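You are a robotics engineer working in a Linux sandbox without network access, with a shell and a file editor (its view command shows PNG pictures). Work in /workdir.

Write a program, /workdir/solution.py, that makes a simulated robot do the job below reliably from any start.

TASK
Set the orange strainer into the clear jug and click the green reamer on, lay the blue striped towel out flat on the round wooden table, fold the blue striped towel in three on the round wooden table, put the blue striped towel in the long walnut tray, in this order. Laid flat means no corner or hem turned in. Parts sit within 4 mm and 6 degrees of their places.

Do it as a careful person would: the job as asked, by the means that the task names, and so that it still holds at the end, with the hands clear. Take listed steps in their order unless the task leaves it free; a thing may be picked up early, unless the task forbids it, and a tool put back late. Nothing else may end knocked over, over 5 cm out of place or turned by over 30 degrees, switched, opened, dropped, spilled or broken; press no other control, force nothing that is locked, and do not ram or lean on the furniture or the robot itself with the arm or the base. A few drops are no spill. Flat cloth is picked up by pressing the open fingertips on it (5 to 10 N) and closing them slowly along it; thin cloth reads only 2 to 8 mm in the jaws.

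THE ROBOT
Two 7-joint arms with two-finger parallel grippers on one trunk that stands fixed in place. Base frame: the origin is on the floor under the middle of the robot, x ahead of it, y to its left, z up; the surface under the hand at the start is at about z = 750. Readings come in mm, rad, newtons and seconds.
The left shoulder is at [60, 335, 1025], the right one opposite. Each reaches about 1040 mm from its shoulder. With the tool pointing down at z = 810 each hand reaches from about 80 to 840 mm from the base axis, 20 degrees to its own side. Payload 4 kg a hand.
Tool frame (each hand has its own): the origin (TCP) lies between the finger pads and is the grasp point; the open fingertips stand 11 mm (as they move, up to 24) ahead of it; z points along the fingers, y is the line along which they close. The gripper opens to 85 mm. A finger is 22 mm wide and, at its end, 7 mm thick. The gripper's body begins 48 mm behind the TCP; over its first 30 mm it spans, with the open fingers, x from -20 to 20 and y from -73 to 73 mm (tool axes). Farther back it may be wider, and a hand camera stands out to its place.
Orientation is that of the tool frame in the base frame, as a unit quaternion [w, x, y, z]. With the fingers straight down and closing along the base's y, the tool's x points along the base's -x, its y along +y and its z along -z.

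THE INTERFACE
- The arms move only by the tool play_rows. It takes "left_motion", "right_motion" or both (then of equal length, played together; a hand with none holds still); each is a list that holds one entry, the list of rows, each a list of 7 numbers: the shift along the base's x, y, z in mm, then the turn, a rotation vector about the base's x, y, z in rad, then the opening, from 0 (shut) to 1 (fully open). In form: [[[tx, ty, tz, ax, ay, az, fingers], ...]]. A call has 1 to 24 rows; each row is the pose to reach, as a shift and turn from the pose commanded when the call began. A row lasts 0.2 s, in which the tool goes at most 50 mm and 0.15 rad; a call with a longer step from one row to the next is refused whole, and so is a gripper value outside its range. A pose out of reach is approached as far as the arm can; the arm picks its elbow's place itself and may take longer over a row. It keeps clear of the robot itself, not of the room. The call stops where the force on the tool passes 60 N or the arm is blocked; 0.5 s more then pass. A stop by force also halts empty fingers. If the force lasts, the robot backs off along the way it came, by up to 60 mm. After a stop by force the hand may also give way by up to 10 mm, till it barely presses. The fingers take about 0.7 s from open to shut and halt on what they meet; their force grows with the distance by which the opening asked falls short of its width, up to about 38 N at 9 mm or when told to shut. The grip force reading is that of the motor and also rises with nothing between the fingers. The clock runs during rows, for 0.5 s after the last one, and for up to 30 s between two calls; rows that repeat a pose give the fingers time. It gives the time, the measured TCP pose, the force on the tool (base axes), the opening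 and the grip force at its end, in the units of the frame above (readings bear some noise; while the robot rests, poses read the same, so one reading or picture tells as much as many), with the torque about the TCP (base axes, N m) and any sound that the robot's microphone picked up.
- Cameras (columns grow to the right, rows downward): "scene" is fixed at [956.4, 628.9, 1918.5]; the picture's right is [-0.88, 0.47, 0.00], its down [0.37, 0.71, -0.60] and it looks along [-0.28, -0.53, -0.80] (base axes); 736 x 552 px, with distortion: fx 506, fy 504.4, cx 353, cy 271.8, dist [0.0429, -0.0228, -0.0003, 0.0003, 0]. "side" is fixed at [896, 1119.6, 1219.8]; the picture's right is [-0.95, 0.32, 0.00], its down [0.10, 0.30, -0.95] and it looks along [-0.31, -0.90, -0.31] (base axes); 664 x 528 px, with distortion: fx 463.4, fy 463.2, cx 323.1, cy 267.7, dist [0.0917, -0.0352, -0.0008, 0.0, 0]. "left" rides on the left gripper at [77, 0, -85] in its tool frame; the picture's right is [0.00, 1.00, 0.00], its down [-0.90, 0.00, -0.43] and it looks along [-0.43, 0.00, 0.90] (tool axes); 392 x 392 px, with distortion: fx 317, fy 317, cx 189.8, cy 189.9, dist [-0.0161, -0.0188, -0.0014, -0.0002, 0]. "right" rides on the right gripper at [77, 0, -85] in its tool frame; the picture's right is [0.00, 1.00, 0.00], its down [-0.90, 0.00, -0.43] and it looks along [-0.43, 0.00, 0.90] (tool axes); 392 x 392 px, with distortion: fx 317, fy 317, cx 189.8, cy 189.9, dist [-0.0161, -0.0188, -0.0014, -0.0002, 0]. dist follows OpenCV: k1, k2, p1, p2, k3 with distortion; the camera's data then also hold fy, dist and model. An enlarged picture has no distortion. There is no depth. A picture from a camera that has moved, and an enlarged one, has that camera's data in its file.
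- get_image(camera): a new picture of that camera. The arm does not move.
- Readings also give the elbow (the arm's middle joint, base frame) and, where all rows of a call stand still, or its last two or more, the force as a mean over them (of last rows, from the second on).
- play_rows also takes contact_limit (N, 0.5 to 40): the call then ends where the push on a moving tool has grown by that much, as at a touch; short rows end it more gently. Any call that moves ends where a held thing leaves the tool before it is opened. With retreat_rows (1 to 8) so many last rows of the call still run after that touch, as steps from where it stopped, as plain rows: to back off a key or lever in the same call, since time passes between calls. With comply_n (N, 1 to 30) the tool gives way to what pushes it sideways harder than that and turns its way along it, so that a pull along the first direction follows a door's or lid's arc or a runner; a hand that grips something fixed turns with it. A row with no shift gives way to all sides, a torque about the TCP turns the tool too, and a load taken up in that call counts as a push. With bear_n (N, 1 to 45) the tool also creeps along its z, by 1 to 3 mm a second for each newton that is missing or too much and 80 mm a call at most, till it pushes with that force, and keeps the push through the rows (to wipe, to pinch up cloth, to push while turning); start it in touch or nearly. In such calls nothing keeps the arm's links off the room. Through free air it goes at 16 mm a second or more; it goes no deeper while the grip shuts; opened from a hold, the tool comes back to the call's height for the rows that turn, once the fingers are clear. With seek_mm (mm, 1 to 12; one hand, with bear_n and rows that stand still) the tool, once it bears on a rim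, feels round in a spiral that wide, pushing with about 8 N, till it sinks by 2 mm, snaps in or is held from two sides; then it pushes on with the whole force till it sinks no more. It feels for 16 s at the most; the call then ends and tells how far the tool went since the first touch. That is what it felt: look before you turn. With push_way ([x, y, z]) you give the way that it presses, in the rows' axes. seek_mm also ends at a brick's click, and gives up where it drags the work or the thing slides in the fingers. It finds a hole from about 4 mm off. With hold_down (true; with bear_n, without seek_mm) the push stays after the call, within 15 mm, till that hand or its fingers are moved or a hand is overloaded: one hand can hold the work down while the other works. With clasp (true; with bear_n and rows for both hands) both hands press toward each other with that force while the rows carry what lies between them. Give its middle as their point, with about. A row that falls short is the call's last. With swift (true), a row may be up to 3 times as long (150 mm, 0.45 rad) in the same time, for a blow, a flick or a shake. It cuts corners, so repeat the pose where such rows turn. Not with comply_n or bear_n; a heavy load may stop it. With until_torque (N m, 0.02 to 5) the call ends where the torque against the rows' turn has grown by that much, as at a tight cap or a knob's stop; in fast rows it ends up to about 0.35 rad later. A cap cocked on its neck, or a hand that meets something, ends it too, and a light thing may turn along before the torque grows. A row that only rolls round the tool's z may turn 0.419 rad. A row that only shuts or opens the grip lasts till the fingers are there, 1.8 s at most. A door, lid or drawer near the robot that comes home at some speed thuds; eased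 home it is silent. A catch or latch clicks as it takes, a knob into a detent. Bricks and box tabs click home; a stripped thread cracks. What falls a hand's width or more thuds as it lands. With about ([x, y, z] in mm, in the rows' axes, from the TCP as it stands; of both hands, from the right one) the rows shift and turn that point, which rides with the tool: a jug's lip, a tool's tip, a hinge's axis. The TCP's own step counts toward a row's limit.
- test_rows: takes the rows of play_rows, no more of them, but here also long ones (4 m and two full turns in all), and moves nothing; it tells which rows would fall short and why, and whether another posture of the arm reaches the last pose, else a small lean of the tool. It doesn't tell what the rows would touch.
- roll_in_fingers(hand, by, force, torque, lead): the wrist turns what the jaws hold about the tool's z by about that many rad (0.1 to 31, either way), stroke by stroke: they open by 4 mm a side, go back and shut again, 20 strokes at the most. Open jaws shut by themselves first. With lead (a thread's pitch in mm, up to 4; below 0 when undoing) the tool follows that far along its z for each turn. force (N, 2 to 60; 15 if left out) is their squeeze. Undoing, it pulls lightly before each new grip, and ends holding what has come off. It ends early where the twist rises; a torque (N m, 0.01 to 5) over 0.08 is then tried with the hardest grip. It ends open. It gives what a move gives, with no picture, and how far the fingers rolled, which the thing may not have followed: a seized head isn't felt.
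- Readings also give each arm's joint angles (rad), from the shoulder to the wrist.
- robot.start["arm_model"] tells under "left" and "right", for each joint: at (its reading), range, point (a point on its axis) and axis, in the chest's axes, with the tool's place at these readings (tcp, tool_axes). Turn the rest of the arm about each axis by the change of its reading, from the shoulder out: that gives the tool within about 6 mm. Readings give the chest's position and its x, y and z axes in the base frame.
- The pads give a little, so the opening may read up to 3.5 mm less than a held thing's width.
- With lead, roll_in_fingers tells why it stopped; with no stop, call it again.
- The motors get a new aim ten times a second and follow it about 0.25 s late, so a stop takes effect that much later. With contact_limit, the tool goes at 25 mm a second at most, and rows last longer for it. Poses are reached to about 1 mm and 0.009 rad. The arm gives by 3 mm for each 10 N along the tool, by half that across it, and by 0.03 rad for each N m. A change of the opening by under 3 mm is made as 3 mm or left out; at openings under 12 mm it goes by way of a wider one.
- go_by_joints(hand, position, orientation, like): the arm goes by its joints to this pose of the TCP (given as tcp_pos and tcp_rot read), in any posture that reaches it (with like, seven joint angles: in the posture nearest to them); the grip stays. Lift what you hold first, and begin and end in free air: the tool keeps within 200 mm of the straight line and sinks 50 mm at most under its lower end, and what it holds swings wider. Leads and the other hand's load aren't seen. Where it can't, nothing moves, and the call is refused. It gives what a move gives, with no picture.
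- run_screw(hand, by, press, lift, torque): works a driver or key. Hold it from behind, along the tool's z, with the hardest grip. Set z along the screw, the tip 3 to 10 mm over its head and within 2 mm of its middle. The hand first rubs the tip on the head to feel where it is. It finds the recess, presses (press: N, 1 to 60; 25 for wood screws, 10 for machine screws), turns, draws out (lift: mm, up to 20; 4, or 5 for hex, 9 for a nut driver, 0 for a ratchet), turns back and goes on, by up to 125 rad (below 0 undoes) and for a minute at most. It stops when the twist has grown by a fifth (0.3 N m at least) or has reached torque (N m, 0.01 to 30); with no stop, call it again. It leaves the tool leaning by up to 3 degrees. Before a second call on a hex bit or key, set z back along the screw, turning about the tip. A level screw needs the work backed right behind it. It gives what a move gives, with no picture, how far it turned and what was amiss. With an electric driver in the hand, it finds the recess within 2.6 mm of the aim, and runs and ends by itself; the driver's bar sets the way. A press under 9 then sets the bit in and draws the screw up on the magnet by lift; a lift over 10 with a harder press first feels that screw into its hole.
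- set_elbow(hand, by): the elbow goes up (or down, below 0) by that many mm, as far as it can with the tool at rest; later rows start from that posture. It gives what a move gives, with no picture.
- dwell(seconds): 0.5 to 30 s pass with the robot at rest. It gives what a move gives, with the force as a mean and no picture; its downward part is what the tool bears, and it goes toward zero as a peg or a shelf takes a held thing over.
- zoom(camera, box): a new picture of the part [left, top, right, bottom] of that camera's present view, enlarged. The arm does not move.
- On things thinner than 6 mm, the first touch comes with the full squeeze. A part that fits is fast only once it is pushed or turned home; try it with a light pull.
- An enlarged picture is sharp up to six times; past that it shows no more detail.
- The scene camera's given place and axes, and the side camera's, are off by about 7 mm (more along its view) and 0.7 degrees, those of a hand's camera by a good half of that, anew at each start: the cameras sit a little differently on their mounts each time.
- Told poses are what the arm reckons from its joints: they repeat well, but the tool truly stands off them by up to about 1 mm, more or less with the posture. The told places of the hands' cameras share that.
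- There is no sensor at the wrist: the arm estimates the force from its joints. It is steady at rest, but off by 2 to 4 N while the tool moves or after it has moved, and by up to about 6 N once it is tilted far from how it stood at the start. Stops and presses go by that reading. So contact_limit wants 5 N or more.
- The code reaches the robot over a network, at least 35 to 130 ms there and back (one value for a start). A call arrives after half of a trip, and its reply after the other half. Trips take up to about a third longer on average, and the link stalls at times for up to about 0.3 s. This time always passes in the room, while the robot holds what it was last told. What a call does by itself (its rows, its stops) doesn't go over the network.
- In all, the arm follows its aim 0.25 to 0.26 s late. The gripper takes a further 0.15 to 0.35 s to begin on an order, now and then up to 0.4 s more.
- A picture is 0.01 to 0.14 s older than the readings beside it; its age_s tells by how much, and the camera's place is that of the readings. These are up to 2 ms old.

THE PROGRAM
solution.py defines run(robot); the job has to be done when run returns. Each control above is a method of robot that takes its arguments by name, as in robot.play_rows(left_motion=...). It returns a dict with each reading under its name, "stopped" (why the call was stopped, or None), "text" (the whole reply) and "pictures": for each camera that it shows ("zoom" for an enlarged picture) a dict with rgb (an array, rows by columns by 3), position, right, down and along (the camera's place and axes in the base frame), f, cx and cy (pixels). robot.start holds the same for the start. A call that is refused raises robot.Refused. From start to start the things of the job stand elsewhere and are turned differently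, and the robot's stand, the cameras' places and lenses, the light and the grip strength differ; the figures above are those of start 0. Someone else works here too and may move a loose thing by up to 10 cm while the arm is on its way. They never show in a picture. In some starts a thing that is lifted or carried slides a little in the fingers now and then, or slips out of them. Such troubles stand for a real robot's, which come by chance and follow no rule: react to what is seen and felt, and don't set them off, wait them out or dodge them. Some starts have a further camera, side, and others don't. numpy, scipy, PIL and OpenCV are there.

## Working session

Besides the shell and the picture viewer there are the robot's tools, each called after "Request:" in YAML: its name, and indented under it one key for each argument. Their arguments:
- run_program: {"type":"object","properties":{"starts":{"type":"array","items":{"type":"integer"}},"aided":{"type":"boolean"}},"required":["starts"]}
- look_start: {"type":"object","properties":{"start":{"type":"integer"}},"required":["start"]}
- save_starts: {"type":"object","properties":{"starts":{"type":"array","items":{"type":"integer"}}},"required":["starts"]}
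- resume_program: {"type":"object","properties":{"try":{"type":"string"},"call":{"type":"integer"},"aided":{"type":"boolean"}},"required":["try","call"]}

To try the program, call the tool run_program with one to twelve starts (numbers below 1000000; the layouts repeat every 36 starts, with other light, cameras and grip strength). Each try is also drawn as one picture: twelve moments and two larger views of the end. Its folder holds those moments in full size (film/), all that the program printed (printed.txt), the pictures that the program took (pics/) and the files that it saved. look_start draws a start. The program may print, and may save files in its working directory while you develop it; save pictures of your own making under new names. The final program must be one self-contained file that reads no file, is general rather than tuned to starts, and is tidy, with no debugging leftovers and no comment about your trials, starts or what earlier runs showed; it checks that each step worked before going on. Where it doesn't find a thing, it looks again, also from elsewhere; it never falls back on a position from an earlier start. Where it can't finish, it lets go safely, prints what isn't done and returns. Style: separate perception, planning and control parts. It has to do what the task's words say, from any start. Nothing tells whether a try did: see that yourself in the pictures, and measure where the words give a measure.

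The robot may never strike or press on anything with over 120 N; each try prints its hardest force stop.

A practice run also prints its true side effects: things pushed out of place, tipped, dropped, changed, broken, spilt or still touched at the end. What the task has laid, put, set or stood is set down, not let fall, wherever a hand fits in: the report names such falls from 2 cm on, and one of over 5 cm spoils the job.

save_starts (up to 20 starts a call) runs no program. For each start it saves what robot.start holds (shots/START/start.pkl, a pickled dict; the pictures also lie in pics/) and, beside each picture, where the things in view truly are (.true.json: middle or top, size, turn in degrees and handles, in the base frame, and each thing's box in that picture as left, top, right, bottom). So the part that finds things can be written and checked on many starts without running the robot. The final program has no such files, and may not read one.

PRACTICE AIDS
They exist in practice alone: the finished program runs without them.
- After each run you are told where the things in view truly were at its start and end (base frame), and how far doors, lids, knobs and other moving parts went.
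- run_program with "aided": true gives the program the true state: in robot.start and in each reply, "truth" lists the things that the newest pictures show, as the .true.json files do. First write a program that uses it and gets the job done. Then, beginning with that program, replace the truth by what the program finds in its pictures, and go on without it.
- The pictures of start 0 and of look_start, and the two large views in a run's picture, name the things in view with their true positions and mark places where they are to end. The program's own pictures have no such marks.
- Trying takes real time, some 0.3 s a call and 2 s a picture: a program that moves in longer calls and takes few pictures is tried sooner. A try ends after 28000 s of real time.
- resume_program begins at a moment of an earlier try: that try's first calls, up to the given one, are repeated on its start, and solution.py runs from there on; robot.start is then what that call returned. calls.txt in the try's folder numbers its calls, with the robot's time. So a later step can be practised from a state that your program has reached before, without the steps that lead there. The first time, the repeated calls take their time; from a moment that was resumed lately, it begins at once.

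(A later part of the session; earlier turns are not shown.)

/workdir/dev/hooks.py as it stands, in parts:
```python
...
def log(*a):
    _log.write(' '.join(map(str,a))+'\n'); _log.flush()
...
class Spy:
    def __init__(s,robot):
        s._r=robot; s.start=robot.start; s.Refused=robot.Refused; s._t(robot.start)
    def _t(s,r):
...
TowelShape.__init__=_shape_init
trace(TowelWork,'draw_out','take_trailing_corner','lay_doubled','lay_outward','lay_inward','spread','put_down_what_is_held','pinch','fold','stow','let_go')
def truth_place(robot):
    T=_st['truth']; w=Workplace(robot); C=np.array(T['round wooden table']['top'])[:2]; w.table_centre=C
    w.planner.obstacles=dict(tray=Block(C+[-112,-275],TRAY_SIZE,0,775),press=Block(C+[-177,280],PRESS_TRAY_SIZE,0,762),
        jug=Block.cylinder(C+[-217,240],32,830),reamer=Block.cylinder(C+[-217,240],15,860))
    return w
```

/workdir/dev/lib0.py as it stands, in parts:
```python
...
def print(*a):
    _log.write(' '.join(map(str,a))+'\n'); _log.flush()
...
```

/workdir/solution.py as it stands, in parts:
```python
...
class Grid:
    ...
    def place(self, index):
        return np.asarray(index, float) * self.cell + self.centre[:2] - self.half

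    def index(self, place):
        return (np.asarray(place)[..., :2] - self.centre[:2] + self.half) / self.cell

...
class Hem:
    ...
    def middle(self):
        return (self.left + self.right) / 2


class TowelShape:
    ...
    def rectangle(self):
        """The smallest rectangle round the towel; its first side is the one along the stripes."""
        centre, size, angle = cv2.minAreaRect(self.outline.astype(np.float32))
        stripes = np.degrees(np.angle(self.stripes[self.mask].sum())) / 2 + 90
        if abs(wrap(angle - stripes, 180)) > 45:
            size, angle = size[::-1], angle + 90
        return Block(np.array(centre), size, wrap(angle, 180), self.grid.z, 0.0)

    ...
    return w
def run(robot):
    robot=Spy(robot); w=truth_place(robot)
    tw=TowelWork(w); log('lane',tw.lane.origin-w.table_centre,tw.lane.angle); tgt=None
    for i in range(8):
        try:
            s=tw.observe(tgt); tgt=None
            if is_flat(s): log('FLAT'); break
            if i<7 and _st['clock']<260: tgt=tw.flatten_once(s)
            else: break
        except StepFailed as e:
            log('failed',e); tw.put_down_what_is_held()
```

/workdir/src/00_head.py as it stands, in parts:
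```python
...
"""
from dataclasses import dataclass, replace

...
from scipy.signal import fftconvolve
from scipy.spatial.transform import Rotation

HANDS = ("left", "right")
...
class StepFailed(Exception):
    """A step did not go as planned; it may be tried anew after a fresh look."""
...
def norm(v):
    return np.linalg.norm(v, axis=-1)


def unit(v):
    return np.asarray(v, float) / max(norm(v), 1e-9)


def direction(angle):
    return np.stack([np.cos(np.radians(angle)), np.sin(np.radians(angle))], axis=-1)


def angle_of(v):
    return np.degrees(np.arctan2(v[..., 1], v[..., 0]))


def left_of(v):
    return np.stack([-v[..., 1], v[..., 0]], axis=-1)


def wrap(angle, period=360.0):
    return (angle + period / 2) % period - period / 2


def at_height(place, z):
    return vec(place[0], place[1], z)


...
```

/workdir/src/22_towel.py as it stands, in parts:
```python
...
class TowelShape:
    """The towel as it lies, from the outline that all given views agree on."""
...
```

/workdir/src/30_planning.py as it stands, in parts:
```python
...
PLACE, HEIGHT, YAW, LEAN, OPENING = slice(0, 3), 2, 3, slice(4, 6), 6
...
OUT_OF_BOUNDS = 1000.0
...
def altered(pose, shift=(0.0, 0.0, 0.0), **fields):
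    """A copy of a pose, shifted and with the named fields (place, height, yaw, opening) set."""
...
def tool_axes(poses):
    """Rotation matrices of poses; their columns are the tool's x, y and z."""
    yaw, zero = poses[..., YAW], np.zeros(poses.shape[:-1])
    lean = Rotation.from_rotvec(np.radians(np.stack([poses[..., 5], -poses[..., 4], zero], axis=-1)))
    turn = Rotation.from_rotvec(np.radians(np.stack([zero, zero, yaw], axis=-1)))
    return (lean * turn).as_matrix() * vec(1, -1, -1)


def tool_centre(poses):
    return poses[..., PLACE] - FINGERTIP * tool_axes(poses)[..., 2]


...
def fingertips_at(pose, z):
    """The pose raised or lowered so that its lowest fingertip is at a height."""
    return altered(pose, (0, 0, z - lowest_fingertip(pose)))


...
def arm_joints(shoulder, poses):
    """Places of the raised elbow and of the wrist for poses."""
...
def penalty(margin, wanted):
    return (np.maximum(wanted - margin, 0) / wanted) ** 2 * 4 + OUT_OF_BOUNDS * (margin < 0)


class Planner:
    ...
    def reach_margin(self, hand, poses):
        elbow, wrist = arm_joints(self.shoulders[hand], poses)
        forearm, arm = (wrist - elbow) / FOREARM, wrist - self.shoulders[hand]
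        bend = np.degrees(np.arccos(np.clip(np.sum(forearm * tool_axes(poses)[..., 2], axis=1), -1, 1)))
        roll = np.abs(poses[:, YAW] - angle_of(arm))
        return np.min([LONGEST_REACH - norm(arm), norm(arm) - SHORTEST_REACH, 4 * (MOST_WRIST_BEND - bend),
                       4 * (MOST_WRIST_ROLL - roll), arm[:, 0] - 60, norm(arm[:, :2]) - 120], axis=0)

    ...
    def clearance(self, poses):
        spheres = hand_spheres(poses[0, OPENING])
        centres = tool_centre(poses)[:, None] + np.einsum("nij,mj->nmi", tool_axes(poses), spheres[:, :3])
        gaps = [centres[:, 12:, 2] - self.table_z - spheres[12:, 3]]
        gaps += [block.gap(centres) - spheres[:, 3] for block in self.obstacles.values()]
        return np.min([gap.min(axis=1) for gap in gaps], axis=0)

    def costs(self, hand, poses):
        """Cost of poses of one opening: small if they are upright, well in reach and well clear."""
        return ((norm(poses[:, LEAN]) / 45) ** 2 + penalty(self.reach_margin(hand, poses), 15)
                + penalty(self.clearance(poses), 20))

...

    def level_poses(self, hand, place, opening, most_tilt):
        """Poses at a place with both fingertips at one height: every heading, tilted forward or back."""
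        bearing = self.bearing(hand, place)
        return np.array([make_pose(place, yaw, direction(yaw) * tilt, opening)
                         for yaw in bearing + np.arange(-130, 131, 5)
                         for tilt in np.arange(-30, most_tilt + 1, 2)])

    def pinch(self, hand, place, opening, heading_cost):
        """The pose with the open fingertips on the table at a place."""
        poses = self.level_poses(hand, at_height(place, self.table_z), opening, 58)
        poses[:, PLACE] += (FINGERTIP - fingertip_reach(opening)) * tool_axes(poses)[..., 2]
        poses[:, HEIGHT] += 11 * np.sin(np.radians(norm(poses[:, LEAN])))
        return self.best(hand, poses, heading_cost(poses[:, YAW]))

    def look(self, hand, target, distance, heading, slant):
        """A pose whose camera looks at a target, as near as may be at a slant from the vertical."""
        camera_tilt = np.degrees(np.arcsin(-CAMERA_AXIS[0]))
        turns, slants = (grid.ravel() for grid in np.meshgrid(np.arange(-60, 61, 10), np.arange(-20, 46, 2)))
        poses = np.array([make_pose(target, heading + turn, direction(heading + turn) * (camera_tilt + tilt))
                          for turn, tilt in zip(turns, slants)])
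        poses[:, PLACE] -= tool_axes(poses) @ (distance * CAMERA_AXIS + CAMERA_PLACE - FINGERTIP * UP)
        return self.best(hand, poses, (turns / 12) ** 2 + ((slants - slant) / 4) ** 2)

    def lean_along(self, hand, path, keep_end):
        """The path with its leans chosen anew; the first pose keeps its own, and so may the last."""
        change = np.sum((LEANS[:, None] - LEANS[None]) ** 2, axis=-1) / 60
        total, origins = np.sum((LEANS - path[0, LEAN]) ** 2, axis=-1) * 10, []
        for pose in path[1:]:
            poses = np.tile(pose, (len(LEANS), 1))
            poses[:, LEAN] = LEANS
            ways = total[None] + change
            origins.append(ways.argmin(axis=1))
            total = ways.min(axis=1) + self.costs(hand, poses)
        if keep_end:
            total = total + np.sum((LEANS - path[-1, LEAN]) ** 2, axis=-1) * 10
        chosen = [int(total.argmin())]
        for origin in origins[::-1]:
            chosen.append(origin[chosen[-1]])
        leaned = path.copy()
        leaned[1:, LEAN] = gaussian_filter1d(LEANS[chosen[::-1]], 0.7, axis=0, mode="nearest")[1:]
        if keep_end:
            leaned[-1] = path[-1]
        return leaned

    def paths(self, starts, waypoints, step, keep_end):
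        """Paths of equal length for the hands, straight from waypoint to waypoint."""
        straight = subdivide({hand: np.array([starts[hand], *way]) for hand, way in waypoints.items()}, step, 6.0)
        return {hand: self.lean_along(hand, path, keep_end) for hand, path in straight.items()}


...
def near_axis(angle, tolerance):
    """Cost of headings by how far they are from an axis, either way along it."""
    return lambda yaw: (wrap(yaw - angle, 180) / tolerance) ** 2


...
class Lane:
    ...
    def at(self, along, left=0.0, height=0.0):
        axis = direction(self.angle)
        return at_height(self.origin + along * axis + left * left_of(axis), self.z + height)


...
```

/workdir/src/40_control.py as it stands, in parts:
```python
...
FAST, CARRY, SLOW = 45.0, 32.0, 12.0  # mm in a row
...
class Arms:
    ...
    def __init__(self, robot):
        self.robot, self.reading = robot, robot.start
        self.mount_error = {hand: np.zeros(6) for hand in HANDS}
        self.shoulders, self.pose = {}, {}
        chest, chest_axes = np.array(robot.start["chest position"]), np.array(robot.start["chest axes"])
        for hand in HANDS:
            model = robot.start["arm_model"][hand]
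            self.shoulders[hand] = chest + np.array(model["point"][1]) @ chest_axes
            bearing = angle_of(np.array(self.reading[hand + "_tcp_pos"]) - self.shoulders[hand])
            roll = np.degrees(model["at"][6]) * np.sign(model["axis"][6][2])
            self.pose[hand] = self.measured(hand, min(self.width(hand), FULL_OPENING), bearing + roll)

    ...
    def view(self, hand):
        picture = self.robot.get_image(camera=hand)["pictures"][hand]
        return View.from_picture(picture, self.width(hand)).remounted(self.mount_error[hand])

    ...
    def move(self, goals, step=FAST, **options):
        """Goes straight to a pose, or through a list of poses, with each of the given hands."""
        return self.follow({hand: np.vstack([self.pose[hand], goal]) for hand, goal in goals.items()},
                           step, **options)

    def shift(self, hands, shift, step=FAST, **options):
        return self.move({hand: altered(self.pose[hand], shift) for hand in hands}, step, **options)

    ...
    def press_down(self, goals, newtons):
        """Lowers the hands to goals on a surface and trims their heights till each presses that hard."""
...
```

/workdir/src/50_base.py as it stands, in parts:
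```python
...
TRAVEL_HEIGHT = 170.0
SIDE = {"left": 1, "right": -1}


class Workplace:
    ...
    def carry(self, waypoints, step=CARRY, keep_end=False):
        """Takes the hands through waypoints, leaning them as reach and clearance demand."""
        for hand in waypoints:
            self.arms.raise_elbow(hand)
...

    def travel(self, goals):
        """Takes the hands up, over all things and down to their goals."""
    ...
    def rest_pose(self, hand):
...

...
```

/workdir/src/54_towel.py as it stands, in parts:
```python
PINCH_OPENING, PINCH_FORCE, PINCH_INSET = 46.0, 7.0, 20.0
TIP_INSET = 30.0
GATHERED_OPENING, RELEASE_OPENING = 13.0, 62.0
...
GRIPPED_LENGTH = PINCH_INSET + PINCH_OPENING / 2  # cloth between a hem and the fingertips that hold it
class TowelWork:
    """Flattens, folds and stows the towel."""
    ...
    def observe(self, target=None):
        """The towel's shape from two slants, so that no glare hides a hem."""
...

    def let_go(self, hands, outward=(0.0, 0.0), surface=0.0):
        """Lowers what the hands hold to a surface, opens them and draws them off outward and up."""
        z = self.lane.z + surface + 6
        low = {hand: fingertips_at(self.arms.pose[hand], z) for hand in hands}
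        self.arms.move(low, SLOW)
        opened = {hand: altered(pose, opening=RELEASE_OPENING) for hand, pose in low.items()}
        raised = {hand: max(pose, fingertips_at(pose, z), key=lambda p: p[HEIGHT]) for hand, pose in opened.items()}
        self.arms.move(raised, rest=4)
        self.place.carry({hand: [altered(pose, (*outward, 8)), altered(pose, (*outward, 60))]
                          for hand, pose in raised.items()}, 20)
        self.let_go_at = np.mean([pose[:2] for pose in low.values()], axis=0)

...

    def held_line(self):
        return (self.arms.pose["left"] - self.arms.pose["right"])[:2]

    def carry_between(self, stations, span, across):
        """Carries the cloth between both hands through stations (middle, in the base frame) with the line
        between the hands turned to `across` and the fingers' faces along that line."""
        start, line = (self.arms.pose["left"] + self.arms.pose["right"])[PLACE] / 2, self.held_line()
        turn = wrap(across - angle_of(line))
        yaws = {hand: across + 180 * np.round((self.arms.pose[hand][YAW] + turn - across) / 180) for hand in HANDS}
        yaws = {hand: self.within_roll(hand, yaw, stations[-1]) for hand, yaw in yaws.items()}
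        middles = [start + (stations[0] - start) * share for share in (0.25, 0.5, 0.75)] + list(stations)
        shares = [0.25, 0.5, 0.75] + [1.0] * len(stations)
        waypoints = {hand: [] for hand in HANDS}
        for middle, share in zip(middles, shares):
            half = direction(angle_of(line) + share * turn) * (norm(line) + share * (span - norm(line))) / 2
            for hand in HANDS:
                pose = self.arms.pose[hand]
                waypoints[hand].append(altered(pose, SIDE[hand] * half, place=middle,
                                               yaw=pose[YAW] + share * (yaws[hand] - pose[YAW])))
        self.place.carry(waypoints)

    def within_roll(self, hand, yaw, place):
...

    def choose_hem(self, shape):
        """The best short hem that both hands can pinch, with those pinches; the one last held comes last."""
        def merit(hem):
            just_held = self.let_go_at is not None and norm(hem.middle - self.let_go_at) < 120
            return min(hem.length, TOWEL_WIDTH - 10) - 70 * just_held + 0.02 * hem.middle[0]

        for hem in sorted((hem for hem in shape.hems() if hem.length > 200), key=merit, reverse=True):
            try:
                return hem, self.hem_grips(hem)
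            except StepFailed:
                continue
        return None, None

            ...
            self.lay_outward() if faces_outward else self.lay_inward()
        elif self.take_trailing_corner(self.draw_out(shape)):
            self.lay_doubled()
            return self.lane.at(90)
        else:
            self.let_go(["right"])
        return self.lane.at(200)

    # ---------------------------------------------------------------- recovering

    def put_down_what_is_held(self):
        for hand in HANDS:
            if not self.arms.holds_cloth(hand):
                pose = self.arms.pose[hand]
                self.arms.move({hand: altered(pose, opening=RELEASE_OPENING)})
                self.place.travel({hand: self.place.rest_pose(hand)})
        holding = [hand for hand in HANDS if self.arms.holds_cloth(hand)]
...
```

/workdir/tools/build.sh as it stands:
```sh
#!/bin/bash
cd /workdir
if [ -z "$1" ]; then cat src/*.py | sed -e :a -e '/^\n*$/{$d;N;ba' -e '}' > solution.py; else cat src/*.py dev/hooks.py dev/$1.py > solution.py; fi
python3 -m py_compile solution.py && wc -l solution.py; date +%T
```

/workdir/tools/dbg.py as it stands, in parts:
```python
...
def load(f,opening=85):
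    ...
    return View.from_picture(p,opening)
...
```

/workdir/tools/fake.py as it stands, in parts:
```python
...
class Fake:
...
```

```bash
cd /workdir && python3 - <<'EOF'
def sub(f,a,b,cnt=1):
    s=open(f).read(); assert a in s,(f,a); open(f,'w').write(s.replace(a,b,cnt))
def between(f,a,b,new):
    s=open(f).read(); i=s.index(a); j=s.index(b,i) if b else len(s); open(f,'w').write(s[:i]+new+s[j:])
P='src/30_planning.py'
between(P,'    def costs(self','    def level_poses','''    def arm_spheres(self, hand, poses):
        """Centres, for each pose, and radii of spheres that roughly fill a whole arm."""
        elbow, wrist = arm_joints(self.shoulders[hand], poses)
        hand_parts = np.array([(0, 0, 0, 30), (0, -35, -65, 38), (0, 35, -65, 38), (75, 0, -95, 32), (0, 0, -130, 46),
                               (0, 0, -190, 48), (0, 0, -250, 48)], float)
        centres = [tool_centre(poses)[:, None] + np.einsum("nij,mj->nmi", tool_axes(poses), hand_parts[:, :3])]
        for start, end in ((wrist, elbow), (elbow, self.shoulders[hand])):
            centres.append(start[:, None] + np.linspace(0, 0.8, 5)[:, None] * (end - start)[:, None])
        return np.concatenate(centres, axis=1), np.concatenate([hand_parts[:, 3], np.full(10, 55.0)])

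    def arm_gap(self, hand, poses, other_pose):
        centres, radii = self.arm_spheres(hand, poses)
        others = self.arm_spheres(OTHER[hand], other_pose[None])[0][0]
        apart = cdist(centres.reshape(-1, 3), others).reshape(len(poses), len(radii), len(radii))
        return (apart - radii - radii[:, None]).min(axis=(1, 2))

    def costs(self, hand, poses, other_pose=None):
        """Cost of poses of one opening: small if they are upright, well in reach and well clear."""
        costs = ((norm(poses[:, LEAN]) / 45) ** 2 + penalty(self.reach_margin(hand, poses), 15)
                 + penalty(self.clearance(poses), 20))
        return costs if other_pose is None else costs + penalty(self.arm_gap(hand, poses, other_pose) - 10, 50)

    def best(self, hand, choices, other_pose=None):
        """The cheapest of the choices (poses and their own costs), and its cost."""
        poses, own_costs = choices
        costs = self.costs(hand, poses, other_pose) + own_costs
        if costs.min() >= OUT_OF_BOUNDS:
            raise StepFailed(f"the {hand} hand finds no way to {np.round(poses[0, PLACE])}")
        return poses[np.argmin(costs)], costs.min()

    def best_pair(self, choices):
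        """Poses for both hands that keep clear of each other."""
        pairs = []
        for first in HANDS:
            pose, cost = self.best(first, choices[first])
            with suppress(StepFailed):
                second, more = self.best(OTHER[first], choices[OTHER[first]], pose)
                pairs.append((cost + more, {first: pose, OTHER[first]: second}))
        if not pairs:
            raise StepFailed("the arms would be in each other's way")
        return min(pairs, key=lambda pair: pair[0])[1]

''')
sub(P,'''    def pinch(self, hand, place, opening, heading_cost):
        """The pose with the open fingertips on the table at a place."""''','''    def presses(self, hand, place, opening, heading_cost):
        """Choices of pose with the open fingertips on the table at a place."""''')
sub(P,"return self.best(hand, poses, heading_cost(poses[:, YAW]))","return poses, heading_cost(poses[:, YAW])")
sub(P,'''    def look(self, hand, target, distance, heading, slant):
        """A pose whose camera looks at a target, as near as may be at a slant from the vertical."""''','''    def looks(self, target, distance, heading, slant):
        """Choices of pose whose camera looks at a target, best with that heading and slant from the vertical."""''')
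sub(P,"return self.best(hand, poses, (turns / 12) ** 2 + ((slants - slant) / 4) ** 2)","return poses, (turns / 12) ** 2 + ((slants - slant) / 4) ** 2")
sub(P,"def lean_along(self, hand, path, keep_end):","def lean_along(self, hand, path, keep_end, other_path):")
sub(P,"for pose in path[1:]:","for pose, other_pose in zip(path[1:], other_path[1:]):")
sub(P,"ways.min(axis=1) + self.costs(hand, poses)","ways.min(axis=1) + self.costs(hand, poses, other_pose)")
sub(P,'''        return {hand: self.lean_along(hand, path, keep_end) for hand, path in straight.items()}
''','''        paths = {}
        for hand in sorted(straight):
            other = OTHER[hand]
            other_path = paths.get(other, [None if other in straight else starts[other]] * len(straight[hand]))
            paths[hand] = self.lean_along(hand, straight[hand], keep_end, other_path)
        return paths
''')
sub('src/00_head.py','from dataclasses','from contextlib import suppress\nfrom dataclasses')
sub('src/00_head.py','from scipy.spatial.transform','from scipy.spatial.distance import cdist\nfrom scipy.spatial.transform')
sub('src/00_head.py','UP = ','OTHER = {"left": "right", "right": "left"}\nSIDE = {"left": 1, "right": -1}\nUP = ')
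sub('src/50_base.py','SIDE = {"left": 1, "right": -1}\n','')
between('src/50_base.py','    def look(',None,'''    def choose(self, hand, choices):
        return self.planner.best(hand, choices, self.arms.pose[OTHER[hand]])[0]

    def look(self, hand, target, distance, heading, slant=0.0, park_other=True):
        other, goals = OTHER[hand], {}
        if park_other and norm(self.arms.pose[other] - self.rest_pose(other)) > 10:
            goals[other] = self.rest_pose(other)
        choices = self.planner.looks(target, distance, heading, slant)
        goals[hand] = self.planner.best(hand, choices, goals.get(other, self.arms.pose[other]))[0]
        self.travel(goals)
        return self.arms.view(hand)


''')
sub('src/40_control.py','np.degrees(model["at"][6])','np.degrees(self.reading[hand + "_joint angles"][6])')
T='src/54_towel.py'
between(T,'    def let_go(','    def held_line','''    def let_go(self, hands, outward=(0.0, 0.0), height=6.0):
        """Lowers what the hands hold to just over the table, opens them and draws them off outward and up."""
        z = self.lane.z + height
        low = {hand: fingertips_at(self.arms.pose[hand], z) for hand in hands}
        self.arms.move(low, SLOW)
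        opened = {hand: altered(pose, opening=RELEASE_OPENING) for hand, pose in low.items()}
        raised = {hand: max(pose, fingertips_at(pose, z), key=lambda p: p[HEIGHT]) for hand, pose in opened.items()}
        self.arms.move(raised, rest=4)
        self.place.carry({hand: [altered(pose, (*outward, 8)), altered(pose, (*outward, 60))]
                          for hand, pose in raised.items()}, 20)
        self.let_go_at = np.mean([pose[:2] for pose in low.values()], axis=0)

    def tip_grip(self, hand, corner, tip_ahead=0.0):
        """A pinch across a corner's tip; `tip_ahead` is the cost of having the camera over the cloth."""
        outward = angle_of(-corner.inward)
        across = near_axis(outward, 25)
        return self.place.choose(hand, self.planner.presses(
            hand, corner.place + TIP_INSET * corner.inward, PINCH_OPENING,
            lambda yaw: across(yaw) + tip_ahead * (np.abs(wrap(yaw - outward)) > 90)))

    def hem_grips(self, hem):
        """Pinches at the two ends of a hem that close across it, the left hand's at the end more to the left."""
        along = unit(hem.right - hem.left)
        ends = [(hem.left, along, hem.inward_left), (hem.right, -along, hem.inward_right)]
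        ends.sort(key=lambda end: -end[0] @ left_of(direction(self.lane.angle)))
        choices = {}
        for hand, (corner, along, inward) in zip(HANDS, ends):
            across = near_axis(angle_of(left_of(unit(inward + 0.25 * along))), 25)
            choices[hand] = self.planner.presses(
                hand, corner + PINCH_INSET * (along + inward), PINCH_OPENING,
                lambda yaw: across(yaw) + (hand == "left") * (direction(yaw) @ along < 0))
        return self.planner.best_pair(choices)

''')
sub(T,'''    def choose_hem(''','''    def smooth(self, outline, way, distance):
        """Slides the towel along its length under both hands, which pulls out the hem that trails."""
        axis = direction(outline.angle) * np.sign(direction(outline.angle) @ direction(self.lane.angle))
        spots = {hand: outline.centre - 75 * axis + SIDE[hand] * 115 * left_of(axis) for hand in HANDS}
        presses = self.planner.best_pair({hand: self.planner.presses(hand, spot, 30, near_axis(0, 200))
                                          for hand, spot in spots.items()})
        self.place.travel({hand: altered(pose, (0, 0, 28)) for hand, pose in presses.items()})
        self.arms.press_down(presses, 5)
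        self.arms.shift(HANDS, way * distance * axis, 8)
        self.arms.shift(HANDS, (0, 0, 40), 20)

    def choose_hem(''')
sub(T,'''    # ---------------------------------------------------------------- recovering''','''    # ---------------------------------------------------------------- folding

    def fold_over(self, hem, travel, height=20.0):
        """Turns a short hem over onto the towel, so that it comes to lie `travel` from where it was."""
        inward = unit(hem.inward_left + hem.inward_right)
        self.pinch(self.hem_grips(hem))
        start = (self.arms.pose["left"] + self.arms.pose["right"])[:2] / 2
        reach = travel - 2 * GRIPPED_LENGTH
        arc = [(0.15, 62), (0.35, 88), (0.55, 90), (0.8, 65), (1.0, height + 8)]
        across = self.lane.angle + 90 + wrap(angle_of(inward) - self.lane.angle, 180)
        self.carry_between([at_height(start + share * reach * inward, self.lane.z + rise) for share, rise in arc],
                           norm(self.held_line()), across, step=20)
        self.let_go(HANDS, inward * 35, height)

    # ---------------------------------------------------------------- recovering''')
sub(T,'def carry_between(self, stations, span, across):','def carry_between(self, stations, span, across, step=CARRY):')
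sub(T,'        self.place.carry(waypoints)\n','        self.place.carry(waypoints, step)\n')
import pickle
st=pickle.load(open('shots/0/start.pkl','rb'))
m={h:{k:st['arm_model'][h][k] for k in ('point','axis')} for h in ('left','right')}
import numpy as np
m={h:{k:np.array(v).tolist() for k,v in d.items()} for h,d in m.items()}
sub('dev/hooks.py',"s._r=robot; s.start=robot.start;","s._r=robot; s.start=robot.start; s.start.setdefault('arm_model',%r);"%m)
sub('dev/hooks.py',"'lay_inward','spread'","'lay_inward','spread','smooth','fold_over'")
open('dev/r2.py','w').write('''def run(robot):
    robot=Spy(robot); w=truth_place(robot)
    tw=TowelWork(w); log('lane',tw.lane.origin-w.table_centre,tw.lane.angle)
    s=tw.observe()
    tw.smooth(s.rectangle(),1,50)
    s=tw.observe()
    hems=sorted(s.hems(),key=lambda h:h.middle[0])
    tw.fold_over(hems[0],296,20)
    s=tw.observe()
''')
EOF
tools/build.sh r2; cd /tmp/f && cat > t.py <<'EOF'
import sys,time; sys.path[:0]=['/workdir','/workdir/tools']
import solution as S,fake
t=time.time(); rb=fake.Fake(int(sys.argv[1])); S.run(rb); print(rb.t,time.time()-t)
EOF
python3 t.py 12; cut -c1-200 log.txt | tail -32
```

```text
1109 solution.py
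16:01:55
58.80000000000001 10.70402979850769
     10   17.7 n21 | l [ 553.7 -264.7  802.9] F[0 0 0] w30.0 g0 s12 | r [ 557.1 -496.7  801.6] F[0 0 0] w30.0 g0 s-23
     11   19.8 n8 | l [ 553.7 -264.7  773.2] F[0 0 0] w30.0 g0 s12 | r [ 557.1 -496.7  772. ] F[0 0 0] w30.0 g0 s-23
     12   20.5 n1 | l [ 553.7 -264.7  771.6] F[0 0 0] w30.0 g0 s12 | r [ 557.1 -496.7  770.3] F[0 0 0] w30.0 g0 s-23
     13   21.2 n1 | l [ 553.7 -264.7  769.9] F[0 0 0] w30.0 g0 s12 | r [ 557.1 -496.7  768.7] F[0 0 0] w30.0 g0 s-22
     14   21.9 n1 | l [ 553.7 -264.7  768.3] F[0 0 0] w30.0 g0 s12 | r [ 557.1 -496.7  767. ] F[0 0 0] w30.0 g0 s-22
     15   23.8 n7 | l [ 603.7 -264.7  768.3] F[0 0 0] w30.0 g0 s11 | r [ 607.1 -496.7  767. ] F[0 0 0] w30.0 g0 s-23
     16   24.7 n2 | l [ 603.7 -264.7  808.3] F[0 0 0] w30.0 g0 s11 | r [ 607.1 -496.7  807. ] F[0 0 0] w30.0 g0 s-24
     17   29.6 n22 | l [ 392.2  424.8 1028.9] F[0 0 0] w85.0 g0 s-26 | r [ 565.  -371.  1200.2] F[0 0 0] w85.0 g0 s-60
     19   29.6 elbow right 68 -> s-60 
     20   31.3 n6 | r [ 397.  -371.  1178.9] F[0 0 0] w85.0 g0 s-109
## shape 2 A0.992 449x297 h[296, 295] cut 0 [([409, -531], 90, 1), ([857, -531], 90, 1), ([858, -234], 88, 1), ([409, -234], 90, 1)] T[[476, -325, 756], [485, -433, 753], [614, -395, 780], [683, -305,
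>> fold_over call 21 t31
>> pinch call 21 t31
     22   31.3 elbow right 39 -> s-109 
     23   36.4 n23 | l [ 429. -254.  799.] F[0 0 0] w46.0 g0 s14 | r [ 429. -511.  799.] F[0 0 0] w46.0 g0 s-20
     24   38.5 n8 | l [ 429.  -254.   768.7] F[0 0 0] w46.0 g0 s14 | r [ 429.  -511.   768.7] F[0 0 0] w46.0 g0 s-19
     25   39.2 n1 | l [ 429.  -254.   766.4] F[0 0 0] w46.0 g0 s14 | r [ 429.  -511.   766.4] F[0 0 0] w46.0 g0 s-19
     26   39.9 n1 | l [ 429.  -254.   764.1] F[0 0 0] w46.0 g0 s14 | r [ 429.  -511.   764.1] F[0 0 0] w46.0 g0 s-19
     27   40.6 n1 | l [ 429.  -254.   761.7] F[0 0 0] w46.0 g0 s14 | r [ 429.  -511.   761.7] F[0 0 0] w46.0 g0 s-18
     28   41.3 n1 | l [ 429.  -254.   761.7] F[0 0 0] w13.0 g0 s14 | r [ 429.  -511.   761.7] F[0 0 0] w13.0 g0 s-18
     29   42.2 n2 | l [ 429.  -254.   761.7] F[0 0 0] w2.4 g0 s14 | r [ 429.  -511.   761.7] F[0 0 0] w2.4 g0 s-18
     30   43.3 n3 | l [ 429.  -254.   786.7] F[0 0 0] w2.4 g0 s14 | r [ 429.  -511.   786.7] F[0 0 0] w2.4 g0 s-19
     31   47.0 n16 | l [ 632.9 -247.9  800.4] F[0 0 0] w2.4 g0 s9 | r [ 639. -511.  802.] F[0 0 0] w2.4 g0 s-23
>> let_go call 31 t47
     32   47.7 n1 | l [ 632.9 -247.9  796.7] F[0 0 0] w2.4 g0 s9 | r [ 639.  -511.   794.3] F[0 0 0] w2.4 g0 s-23
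     33   49.2 n5 | l [ 632.9 -247.9  798.9] F[0 0 0] w62.0 g0 s9 | r [ 639.  -511.   794.3] F[0 0 0] w62.0 g0 s-23
     34   50.7 n5 | l [ 666.  -246.   857.6] F[0 0 0] w62.0 g0 s9 | r [ 674.  -511.   854.3] F[0 0 0] w62.0 g0 s-25
     35   54.0 n14 | l [548.7  47.7 981.7] F[0 0 0] w72.2 g0 s4 | r [ 630.1 -448.8 1058.9] F[0 0 0] w72.2 g0 s-36
     36   57.1 n13 | l [ 392.2  424.8 1028.9] F[0 0 0] w85.0 g0 s-26 | r [ 565.  -371.  1200.2] F[0 0 0] w85.0 g0 s-60
     38   57.1 elbow right 68 -> s-60 
     39   58.8 n6 | r [ 397.  -371.  1178.9] F[0 0 0] w85.0 g0 s-109
## shape 3 A0.992 449x297 h[296, 295] cut 0 [([409, -531], 90, 1), ([857, -531], 90, 1), ([858, -234], 88, 1), ([409, -234], 90, 1)] T[[476, -325, 756], [485, -433, 753], [614, -395, 780], [683, -305,
```

Request:
resume_program:
  try: "023_start12"
  call: 49
  aided: true

```text
start 12: the program ran to its end; ended at 208 s after 27 calls; force stops 0; side effects: none; picture: runs/024_start12/film.png
truly, at the start (base frame, mm): press jug middle [616.0, -141.0, 784.0], turned -90.0 degrees; press strainer middle [701.0, -141.0, 767.0], turned -90.0 degrees; reamer middle [656.0, -56.0, 776.0], turned -90.0 degrees; blue striped towel middle [586.0, -368.0, 770.0], its own corners [[476.0, -325.0, 756.0], [485.0, -433.0, 753.0], [614.0, -395.0, 780.0], [683.0, -305.0, 751.0]], 24% lying open; round wooden table top [833.0, -381.0, 750.0], turned -90.0 degrees; long walnut tray inside top [721.0, -656.0, 755.0], turned -90.0 degrees; press tray middle [656.0, -101.0, 756.0], turned -90.0 degrees
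truly, at the end (base frame, mm): press jug middle [616.0, -141.0, 784.0], turned -90.0 degrees; press strainer middle [701.0, -141.0, 767.0], turned -90.0 degrees; reamer middle [656.0, -56.0, 776.0], turned -90.0 degrees; blue striped towel middle [667.0, -355.0, 755.0], its own corners [[675.0, -508.0, 769.0], [646.0, -272.0, 778.0], [784.0, -195.0, 753.0], [798.0, -484.0, 751.0]], 52% lying open; round wooden table top [833.0, -381.0, 750.0], turned -90.0 degrees; long walnut tray inside top [721.0, -656.0, 755.0], turned -90.0 degrees; checked napkin middle [348.0, 536.0, 619.0], its own corners [[449.0, 600.0, 601.0], [445.0, 515.0, 601.0], [367.0, 398.0, 601.0], [273.0, 579.0, 605.0]], 29% lying open
```

```bash
cd /workdir; cut -c1-260 runs/024_start12/log.txt;  python3 tools/mont.py view/m.png 3 600 runs/024_start12/shape*.jpg
```

```text
lane [-435.   10.] 0.0
      1  143.6 n6 | r [ 566.1 -370.8 1200.7] F[ 1.3 -0.4  0.7] w82.9 g0 s-14
      3  145.8 n6 | r [ 397.3 -371.2 1179.4] F[0.7 0.4 1. ] w82.9 g0 s20
## shape 1 A0.895 419x297 h[283, 275] cut 0 [([392, -510], 87, 1), ([808, -478], 94, 1), ([786, -197], 91, 1), ([380, -238], 128, 0)] T[[402, -505, 754], [389, -226, 775], [777, -197, 753], [791, -485, 751]] top775 open0.91
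>> smooth call 4 t146
      5  153.0 n21 | l [ 512.5 -242.9  802.9] F[ 0.3  0.2 -1.7] w30.1 g0 s-8 | r [ 526.1 -473.2  801.2] F[ 2.   0.3 -0.5] w29.7 g0 s-21
      6  155.2 n8 | l [ 511.9 -243.3  776.1] F[-1.3  0.4  3.5] w30.1 g1 s-7 | r [ 526.3 -473.   774.3] F[-0.4  0.2  5.8] w30.1 g0 s-20
      7  157.2 n7 | l [ 560.9 -240.8  776.1] F[-0.3 -0.9  2.8] w30.1 g0 s-3 | r [ 575.5 -471.   774.2] F[ 0.9 -0.6  4.9] w30.1 g1 s-21
      8  158.7 n2 | l [ 560.9 -239.7  813.5] F[-0.3  0.1 -0.7] w30.1 g0 s45 | r [ 575.7 -470.5  811.4] F[ 2.1  0.8 -1. ] w29.7 g0 s-22
      9  165.3 n20 | l [ 393.   424.1 1028.9] F[ 0.5 -0.8 -0.4] w84.7 g0 s-3 | r [ 565.8 -371.3 1200.1] F[1.  0.7 0.9] w85.0 g0 s-11
     11  167.3 n6 | r [ 397.4 -371.3 1179.4] F[ 0.8 -1.   1.1] w85.0 g0 s18
## shape 2 A0.810 376x306 h[282, 277] cut 0 [([443, -511], 87, 1), ([815, -475], 95, 1), ([793, -196], 96, 1), ([748, -188], 175, 0), ([428, -245], 127, 0)] T[[453, -506, 754], [435, -227, 775], [784, -195, 753], [797, -483, 751]] top780 open0.82
>> fold_over call 12 t167
>> pinch call 12 t167
     13  173.5 n13 | l [427.9 -12.5 975.2] F[ 0.6  0.1 -0.5] w59.8 g0 s2 | r [ 444.6 -446.2 1033.1] F[ 1.1  1.1 -0.6] w62.3 g0 s-12
     14  176.9 n13 | l [ 449.9 -266.3  799.7] F[-0.8 -0.6 -0.6] w46.9 g0 s12 | r [ 462.9 -491.   799.3] F[2.6 0.4 0.7] w46.5 g0 s-13
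     15  179.0 n8 | l [ 450.7 -266.8  775. ] F[-0.9  0.9  5.2] w47.2 g2 s12 | r [ 464.  -490.7  772.6] F[1.1 1.2 9.1] w47.2 g2 s-12
     16  181.0 n1 | l [ 449.4 -267.9  777.6] F[-2.8 -0.1  9.2] w12.2 g3 s12 | r [ 463.2 -492.1  775.5] F[-0.3 -0.3 12.4] w11.5 g2 s-12
     17  186.8 n2 | l [ 451.1 -267.7  777.9] F[ 0.2 -0.1  6.9] w3.8 g8 s12 | r [ 464.5 -491.   776. ] F[1.8 0.3 5.1] w3.5 g8 s-12
     18  187.9 n3 | l [ 450.1 -266.3  797.2] F[-1.3 -1.1  0. ] w3.1 g6 s12 | r [ 463.6 -490.8  797.9] F[ 2.6  1.8 -1.9] w3.5 g8 s-13
     19  192.3 n16 | l [ 663.3 -269.   799.3] F[ 0.5 -1.1 -0.1] w3.1 g5 s7 | r [ 662.1 -499.9  802. ] F[1.8 1.  1.1] w3.5 g8 s-12
>> let_go call 19 t192
     20  193.1 n1 | l [ 663.  -268.5  796.4] F[ 1.3 -1.  -0.7] w3.1 g6 s7 | r [ 661.3 -499.2  795. ] F[1.4 1.2 0. ] w3.5 g8 s-13
     21  194.6 n5 | l [ 662.4 -268.7  802. ] F[ 0.8 -0.1 -0.5] w62.3 g0 s7 | r [ 661.7 -500.   794.6] F[ 1.4  0.  -1. ] w62.3 g0 s-14
     22  196.6 n5 | l [ 696.  -268.6  860.2] F[ 1.9 -0.5 -1.4] w62.6 g0 s8 | r [ 696.6 -501.   854.3] F[ 1.5 -0.1  0.9] w62.3 g0 s-14
     23  201.4 n15 | l [573.5  17.8 980.1] F[ 1.5  2.2 -0.7] w71.8 g0 s0 | r [ 645.8 -446.7 1053.4] F[ 1.2 -0.8  0.4] w72.4 g0 s-20
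     24  204.7 n14 | l [ 392.3  425.1 1029.2] F[ 0.2  0.5 -0.2] w84.3 g0 s-3 | r [ 565.3 -370.8 1199.9] F[3.3 0.3 0.2] w83.3 g0 s-12
     26  207.5 n6 | r [ 398.7 -370.7 1178.9] F[0.9 0.9 2. ] w83.3 g0 s19
## shape 3 A0.498 237x315 h[282, 308] cut 0 [([583, -508], 92, 1), ([686, -514], 162, 0), ([817, -476], 96, 1), ([794, -194], 92, 1), ([592, -208], 96, 1)] T[[675, -508, 769], [646, -272, 778], [784, -195, 753], [798, -484, 751]] top788 open0.52
```

View /workdir/view/m.png

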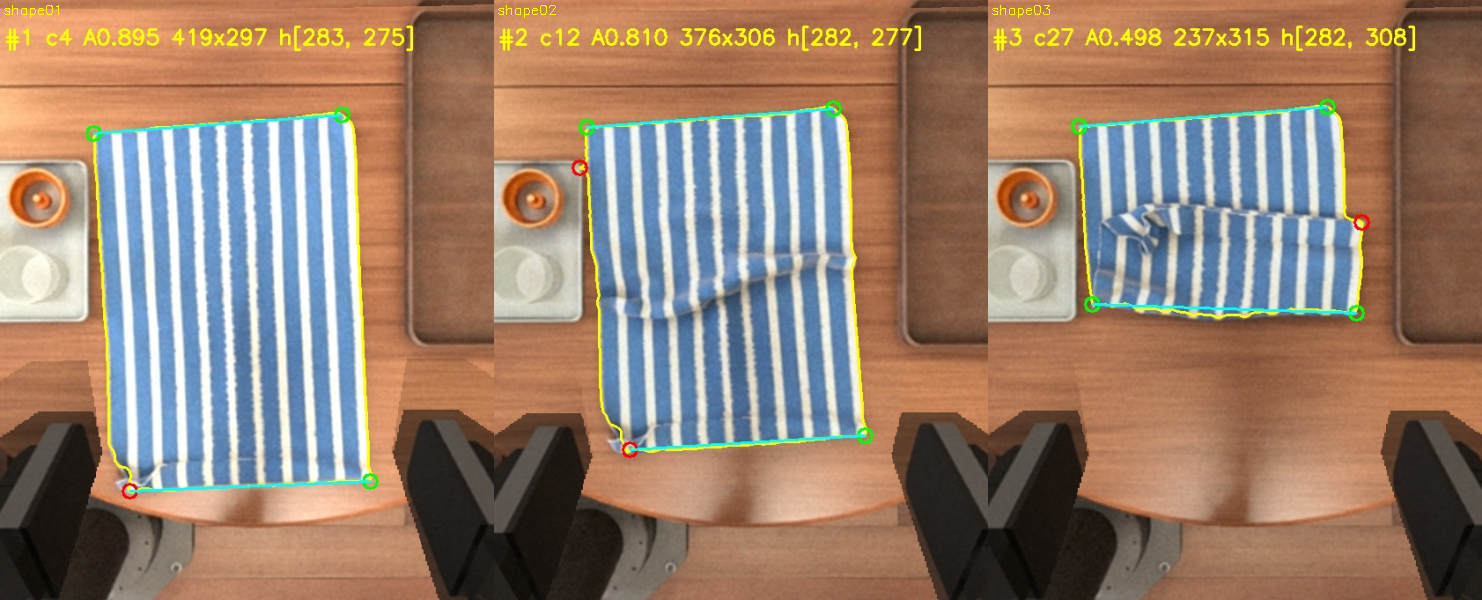

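```bash
cd /workdir && cat > dev/r2.py <<'EOF'
import os
def claim():
    for base in ('/workdir/dev/claims','/tmp/claims'):
        try:
            os.makedirs(base,exist_ok=True)
            for i in range(100):
                try: os.mkdir(base+'/%d'%i); log('claimed',base,i); return i
                except FileExistsError: pass
        except Exception as e: log('no',base,e)
    return 0
def run(robot):
    robot=Spy(robot); w=truth_place(robot); claim()
    tw=TowelWork(w)
    s=TowelShape([w.look('right',tw.lane.at(200),560,0,0)],tw.lane.at(200),752)
    hems=sorted(s.hems(),key=lambda h:h.middle[0])
    tw.fold_over(hems[0],296,45)
    s=TowelShape([w.look('right',tw.lane.at(250),400,0,0,False)],tw.lane.at(200),756)
EOF
tools/build.sh r2
```

```text
1117 solution.py
16:12:16
```

Request:
resume_program:
  try: "023_start24"
  call: 65
  aided: true

```text
start 24: the program ran to its end; ended at 236 s after 15 calls; force stops 0; side effects: none; picture: runs/025_start24/film.png
truly, at the start (base frame, mm): press jug middle [666.0, 59.0, 784.0], turned -90.0 degrees; press strainer middle [751.0, 59.0, 767.0], turned -90.0 degrees; reamer middle [706.0, 144.0, 776.0], turned -90.0 degrees; blue striped towel middle [636.0, -168.0, 770.0], its own corners [[526.0, -125.0, 756.0], [535.0, -233.0, 753.0], [664.0, -195.0, 780.0], [733.0, -105.0, 751.0]], 24% lying open; round wooden table top [883.0, -181.0, 750.0], turned -90.0 degrees; long walnut tray inside top [771.0, -456.0, 755.0], turned -90.0 degrees; press tray middle [706.0, 99.0, 756.0], turned -90.0 degrees
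truly, at the end (base frame, mm): press jug middle [666.0, 59.0, 784.0], turned -90.0 degrees; press strainer middle [751.0, 59.0, 767.0], turned -90.0 degrees; reamer middle [706.0, 144.0, 776.0], turned -90.0 degrees; blue striped towel middle [638.0, -167.0, 754.0], its own corners [[492.0, -324.0, 751.0], [473.0, -37.0, 751.0], [674.0, -27.0, 788.0], [696.0, -302.0, 758.0]], 60% lying open; round wooden table top [883.0, -181.0, 750.0], turned -90.0 degrees; long walnut tray inside top [771.0, -456.0, 755.0], turned -90.0 degrees; press tray middle [706.0, 99.0, 756.0], turned -90.0 degrees; long walnut tray middle [771.0, -456.0, 762.0], turned -90.0 degrees
```

```bash
cd /workdir; R=$(ls -d runs/* | tail -1); cut -c1-260 $R/log.txt;  python3 tools/mont.py view/m.png 3 600 $R/shape*.jpg $(ls $R/pics/*.png | tail -1); ls dev/claims /tmp/claims
```

```text
claimed /workdir/dev/claims 0
      1  196.2 n6 | r [ 614.5 -170.5 1200.2] F[0.5 0.4 0.8] w85.2 g0 s6
## shape 1 A0.990 460x303 h[299] cut 0 [([465, -330], 93, 1), ([901, -321], 85, 1), ([905, -26], 99, 1), ([457, -37], 98, 1)] T[[461, -323, 751], [455, -36, 751], [896, -26, 760], [884, -297, 757]] top769 open0.98
>> fold_over call 2 t196
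>> pinch call 2 t196
      3  202.0 n13 | l [741.2  85.6 968.2] F[ 0.1 -1.2 -2.2] w58.8 g0 s7 | r [ 802.1 -266.8 1016.3] F[-0.5  1.7 -0.2] w57.6 g0 s14
      4  205.8 n12 | l [875.  -34.8 798.6] F[ 0.5  0.1 -1.7] w45.6 g0 s38 | r [ 871.  -289.5  800. ] F[-0.2  1.8  1.6] w45.6 g0 s46
      5  208.1 n8 | l [875.7 -35.1 772.7] F[-0.8 -1.1  1.2] w45.6 g1 s39 | r [ 871.6 -289.6  774.4] F[-0.6  1.4  7.1] w46.0 g1 s46
      6  208.9 n1 | l [876.1 -35.1 772.6] F[-2.   0.   2.9] w46.0 g0 s40
      7  211.1 n1 | l [876.4 -35.6 774.3] F[-0.8 -2.5  5.4] w13.2 g1 s39 | r [ 872.6 -289.   775.2] F[-1.   1.   8.3] w12.0 g1 s46
      8  217.0 n2 | l [875.6 -36.7 774.2] F[-1.  -3.2  2.9] w3.2 g3 s40 | r [ 871.8 -288.7  775.1] F[-0.4  1.3  7. ] w3.6 g4 s45
      9  219.5 n3 | l [875.7 -34.  795.1] F[ 0.  -1.3 -2.1] w2.4 g28 s38 | r [ 871.4 -288.7  797.3] F[0.2 2.9 2.3] w3.6 g4 s45
     10  225.4 n23 | l [661.1 -59.  827.8] F[ 0.6 -3.2 -0.7] w2.0 g29 s11 | r [ 678.6 -314.2  826.9] F[0.4 3.2 0.1] w3.6 g4 s17
>> let_go call 10 t225
     11  226.3 n1 | l [661.1 -59.3 822.9] F[ 0.6 -2.4  0.4] w2.0 g28 s11 | r [ 678.5 -314.4  821.9] F[0.4 4.  0.5] w3.6 g4 s17
     12  227.9 n5 | l [661.  -58.  823.2] F[2.3 0.8 0.1] w62.0 g0 s11 | r [ 679.3 -316.2  821.4] F[-0.2  0.4  1.2] w61.6 g0 s17
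     13  230.4 n5 | l [626.2 -60.7 883.9] F[ 0.9 -0.7 -1.7] w62.0 g0 s10 | r [ 643.5 -318.3  880.3] F[ 0.5  0.2 -0.2] w61.6 g0 s16
     14  235.4 n20 | r [ 674.5 -170.3 1041. ] F[-0.5  0.3  0.1] w84.8 g0 s3
## shape 2 A0.544 283x303 h[303] cut 328 [([766, -310], 86, 1), ([721, -11], 84, 0), ([657, -21], 162, 0), ([487, -31], 83, 1), ([476, -84], 190, 0)] T[[492, -324, 751], [473, -37, 751], [674, -27, 788], [696, -302, 758]] top796 open0.60
dev/claims:
0ls: cannot access '/tmp/claims': No such file or directory
```

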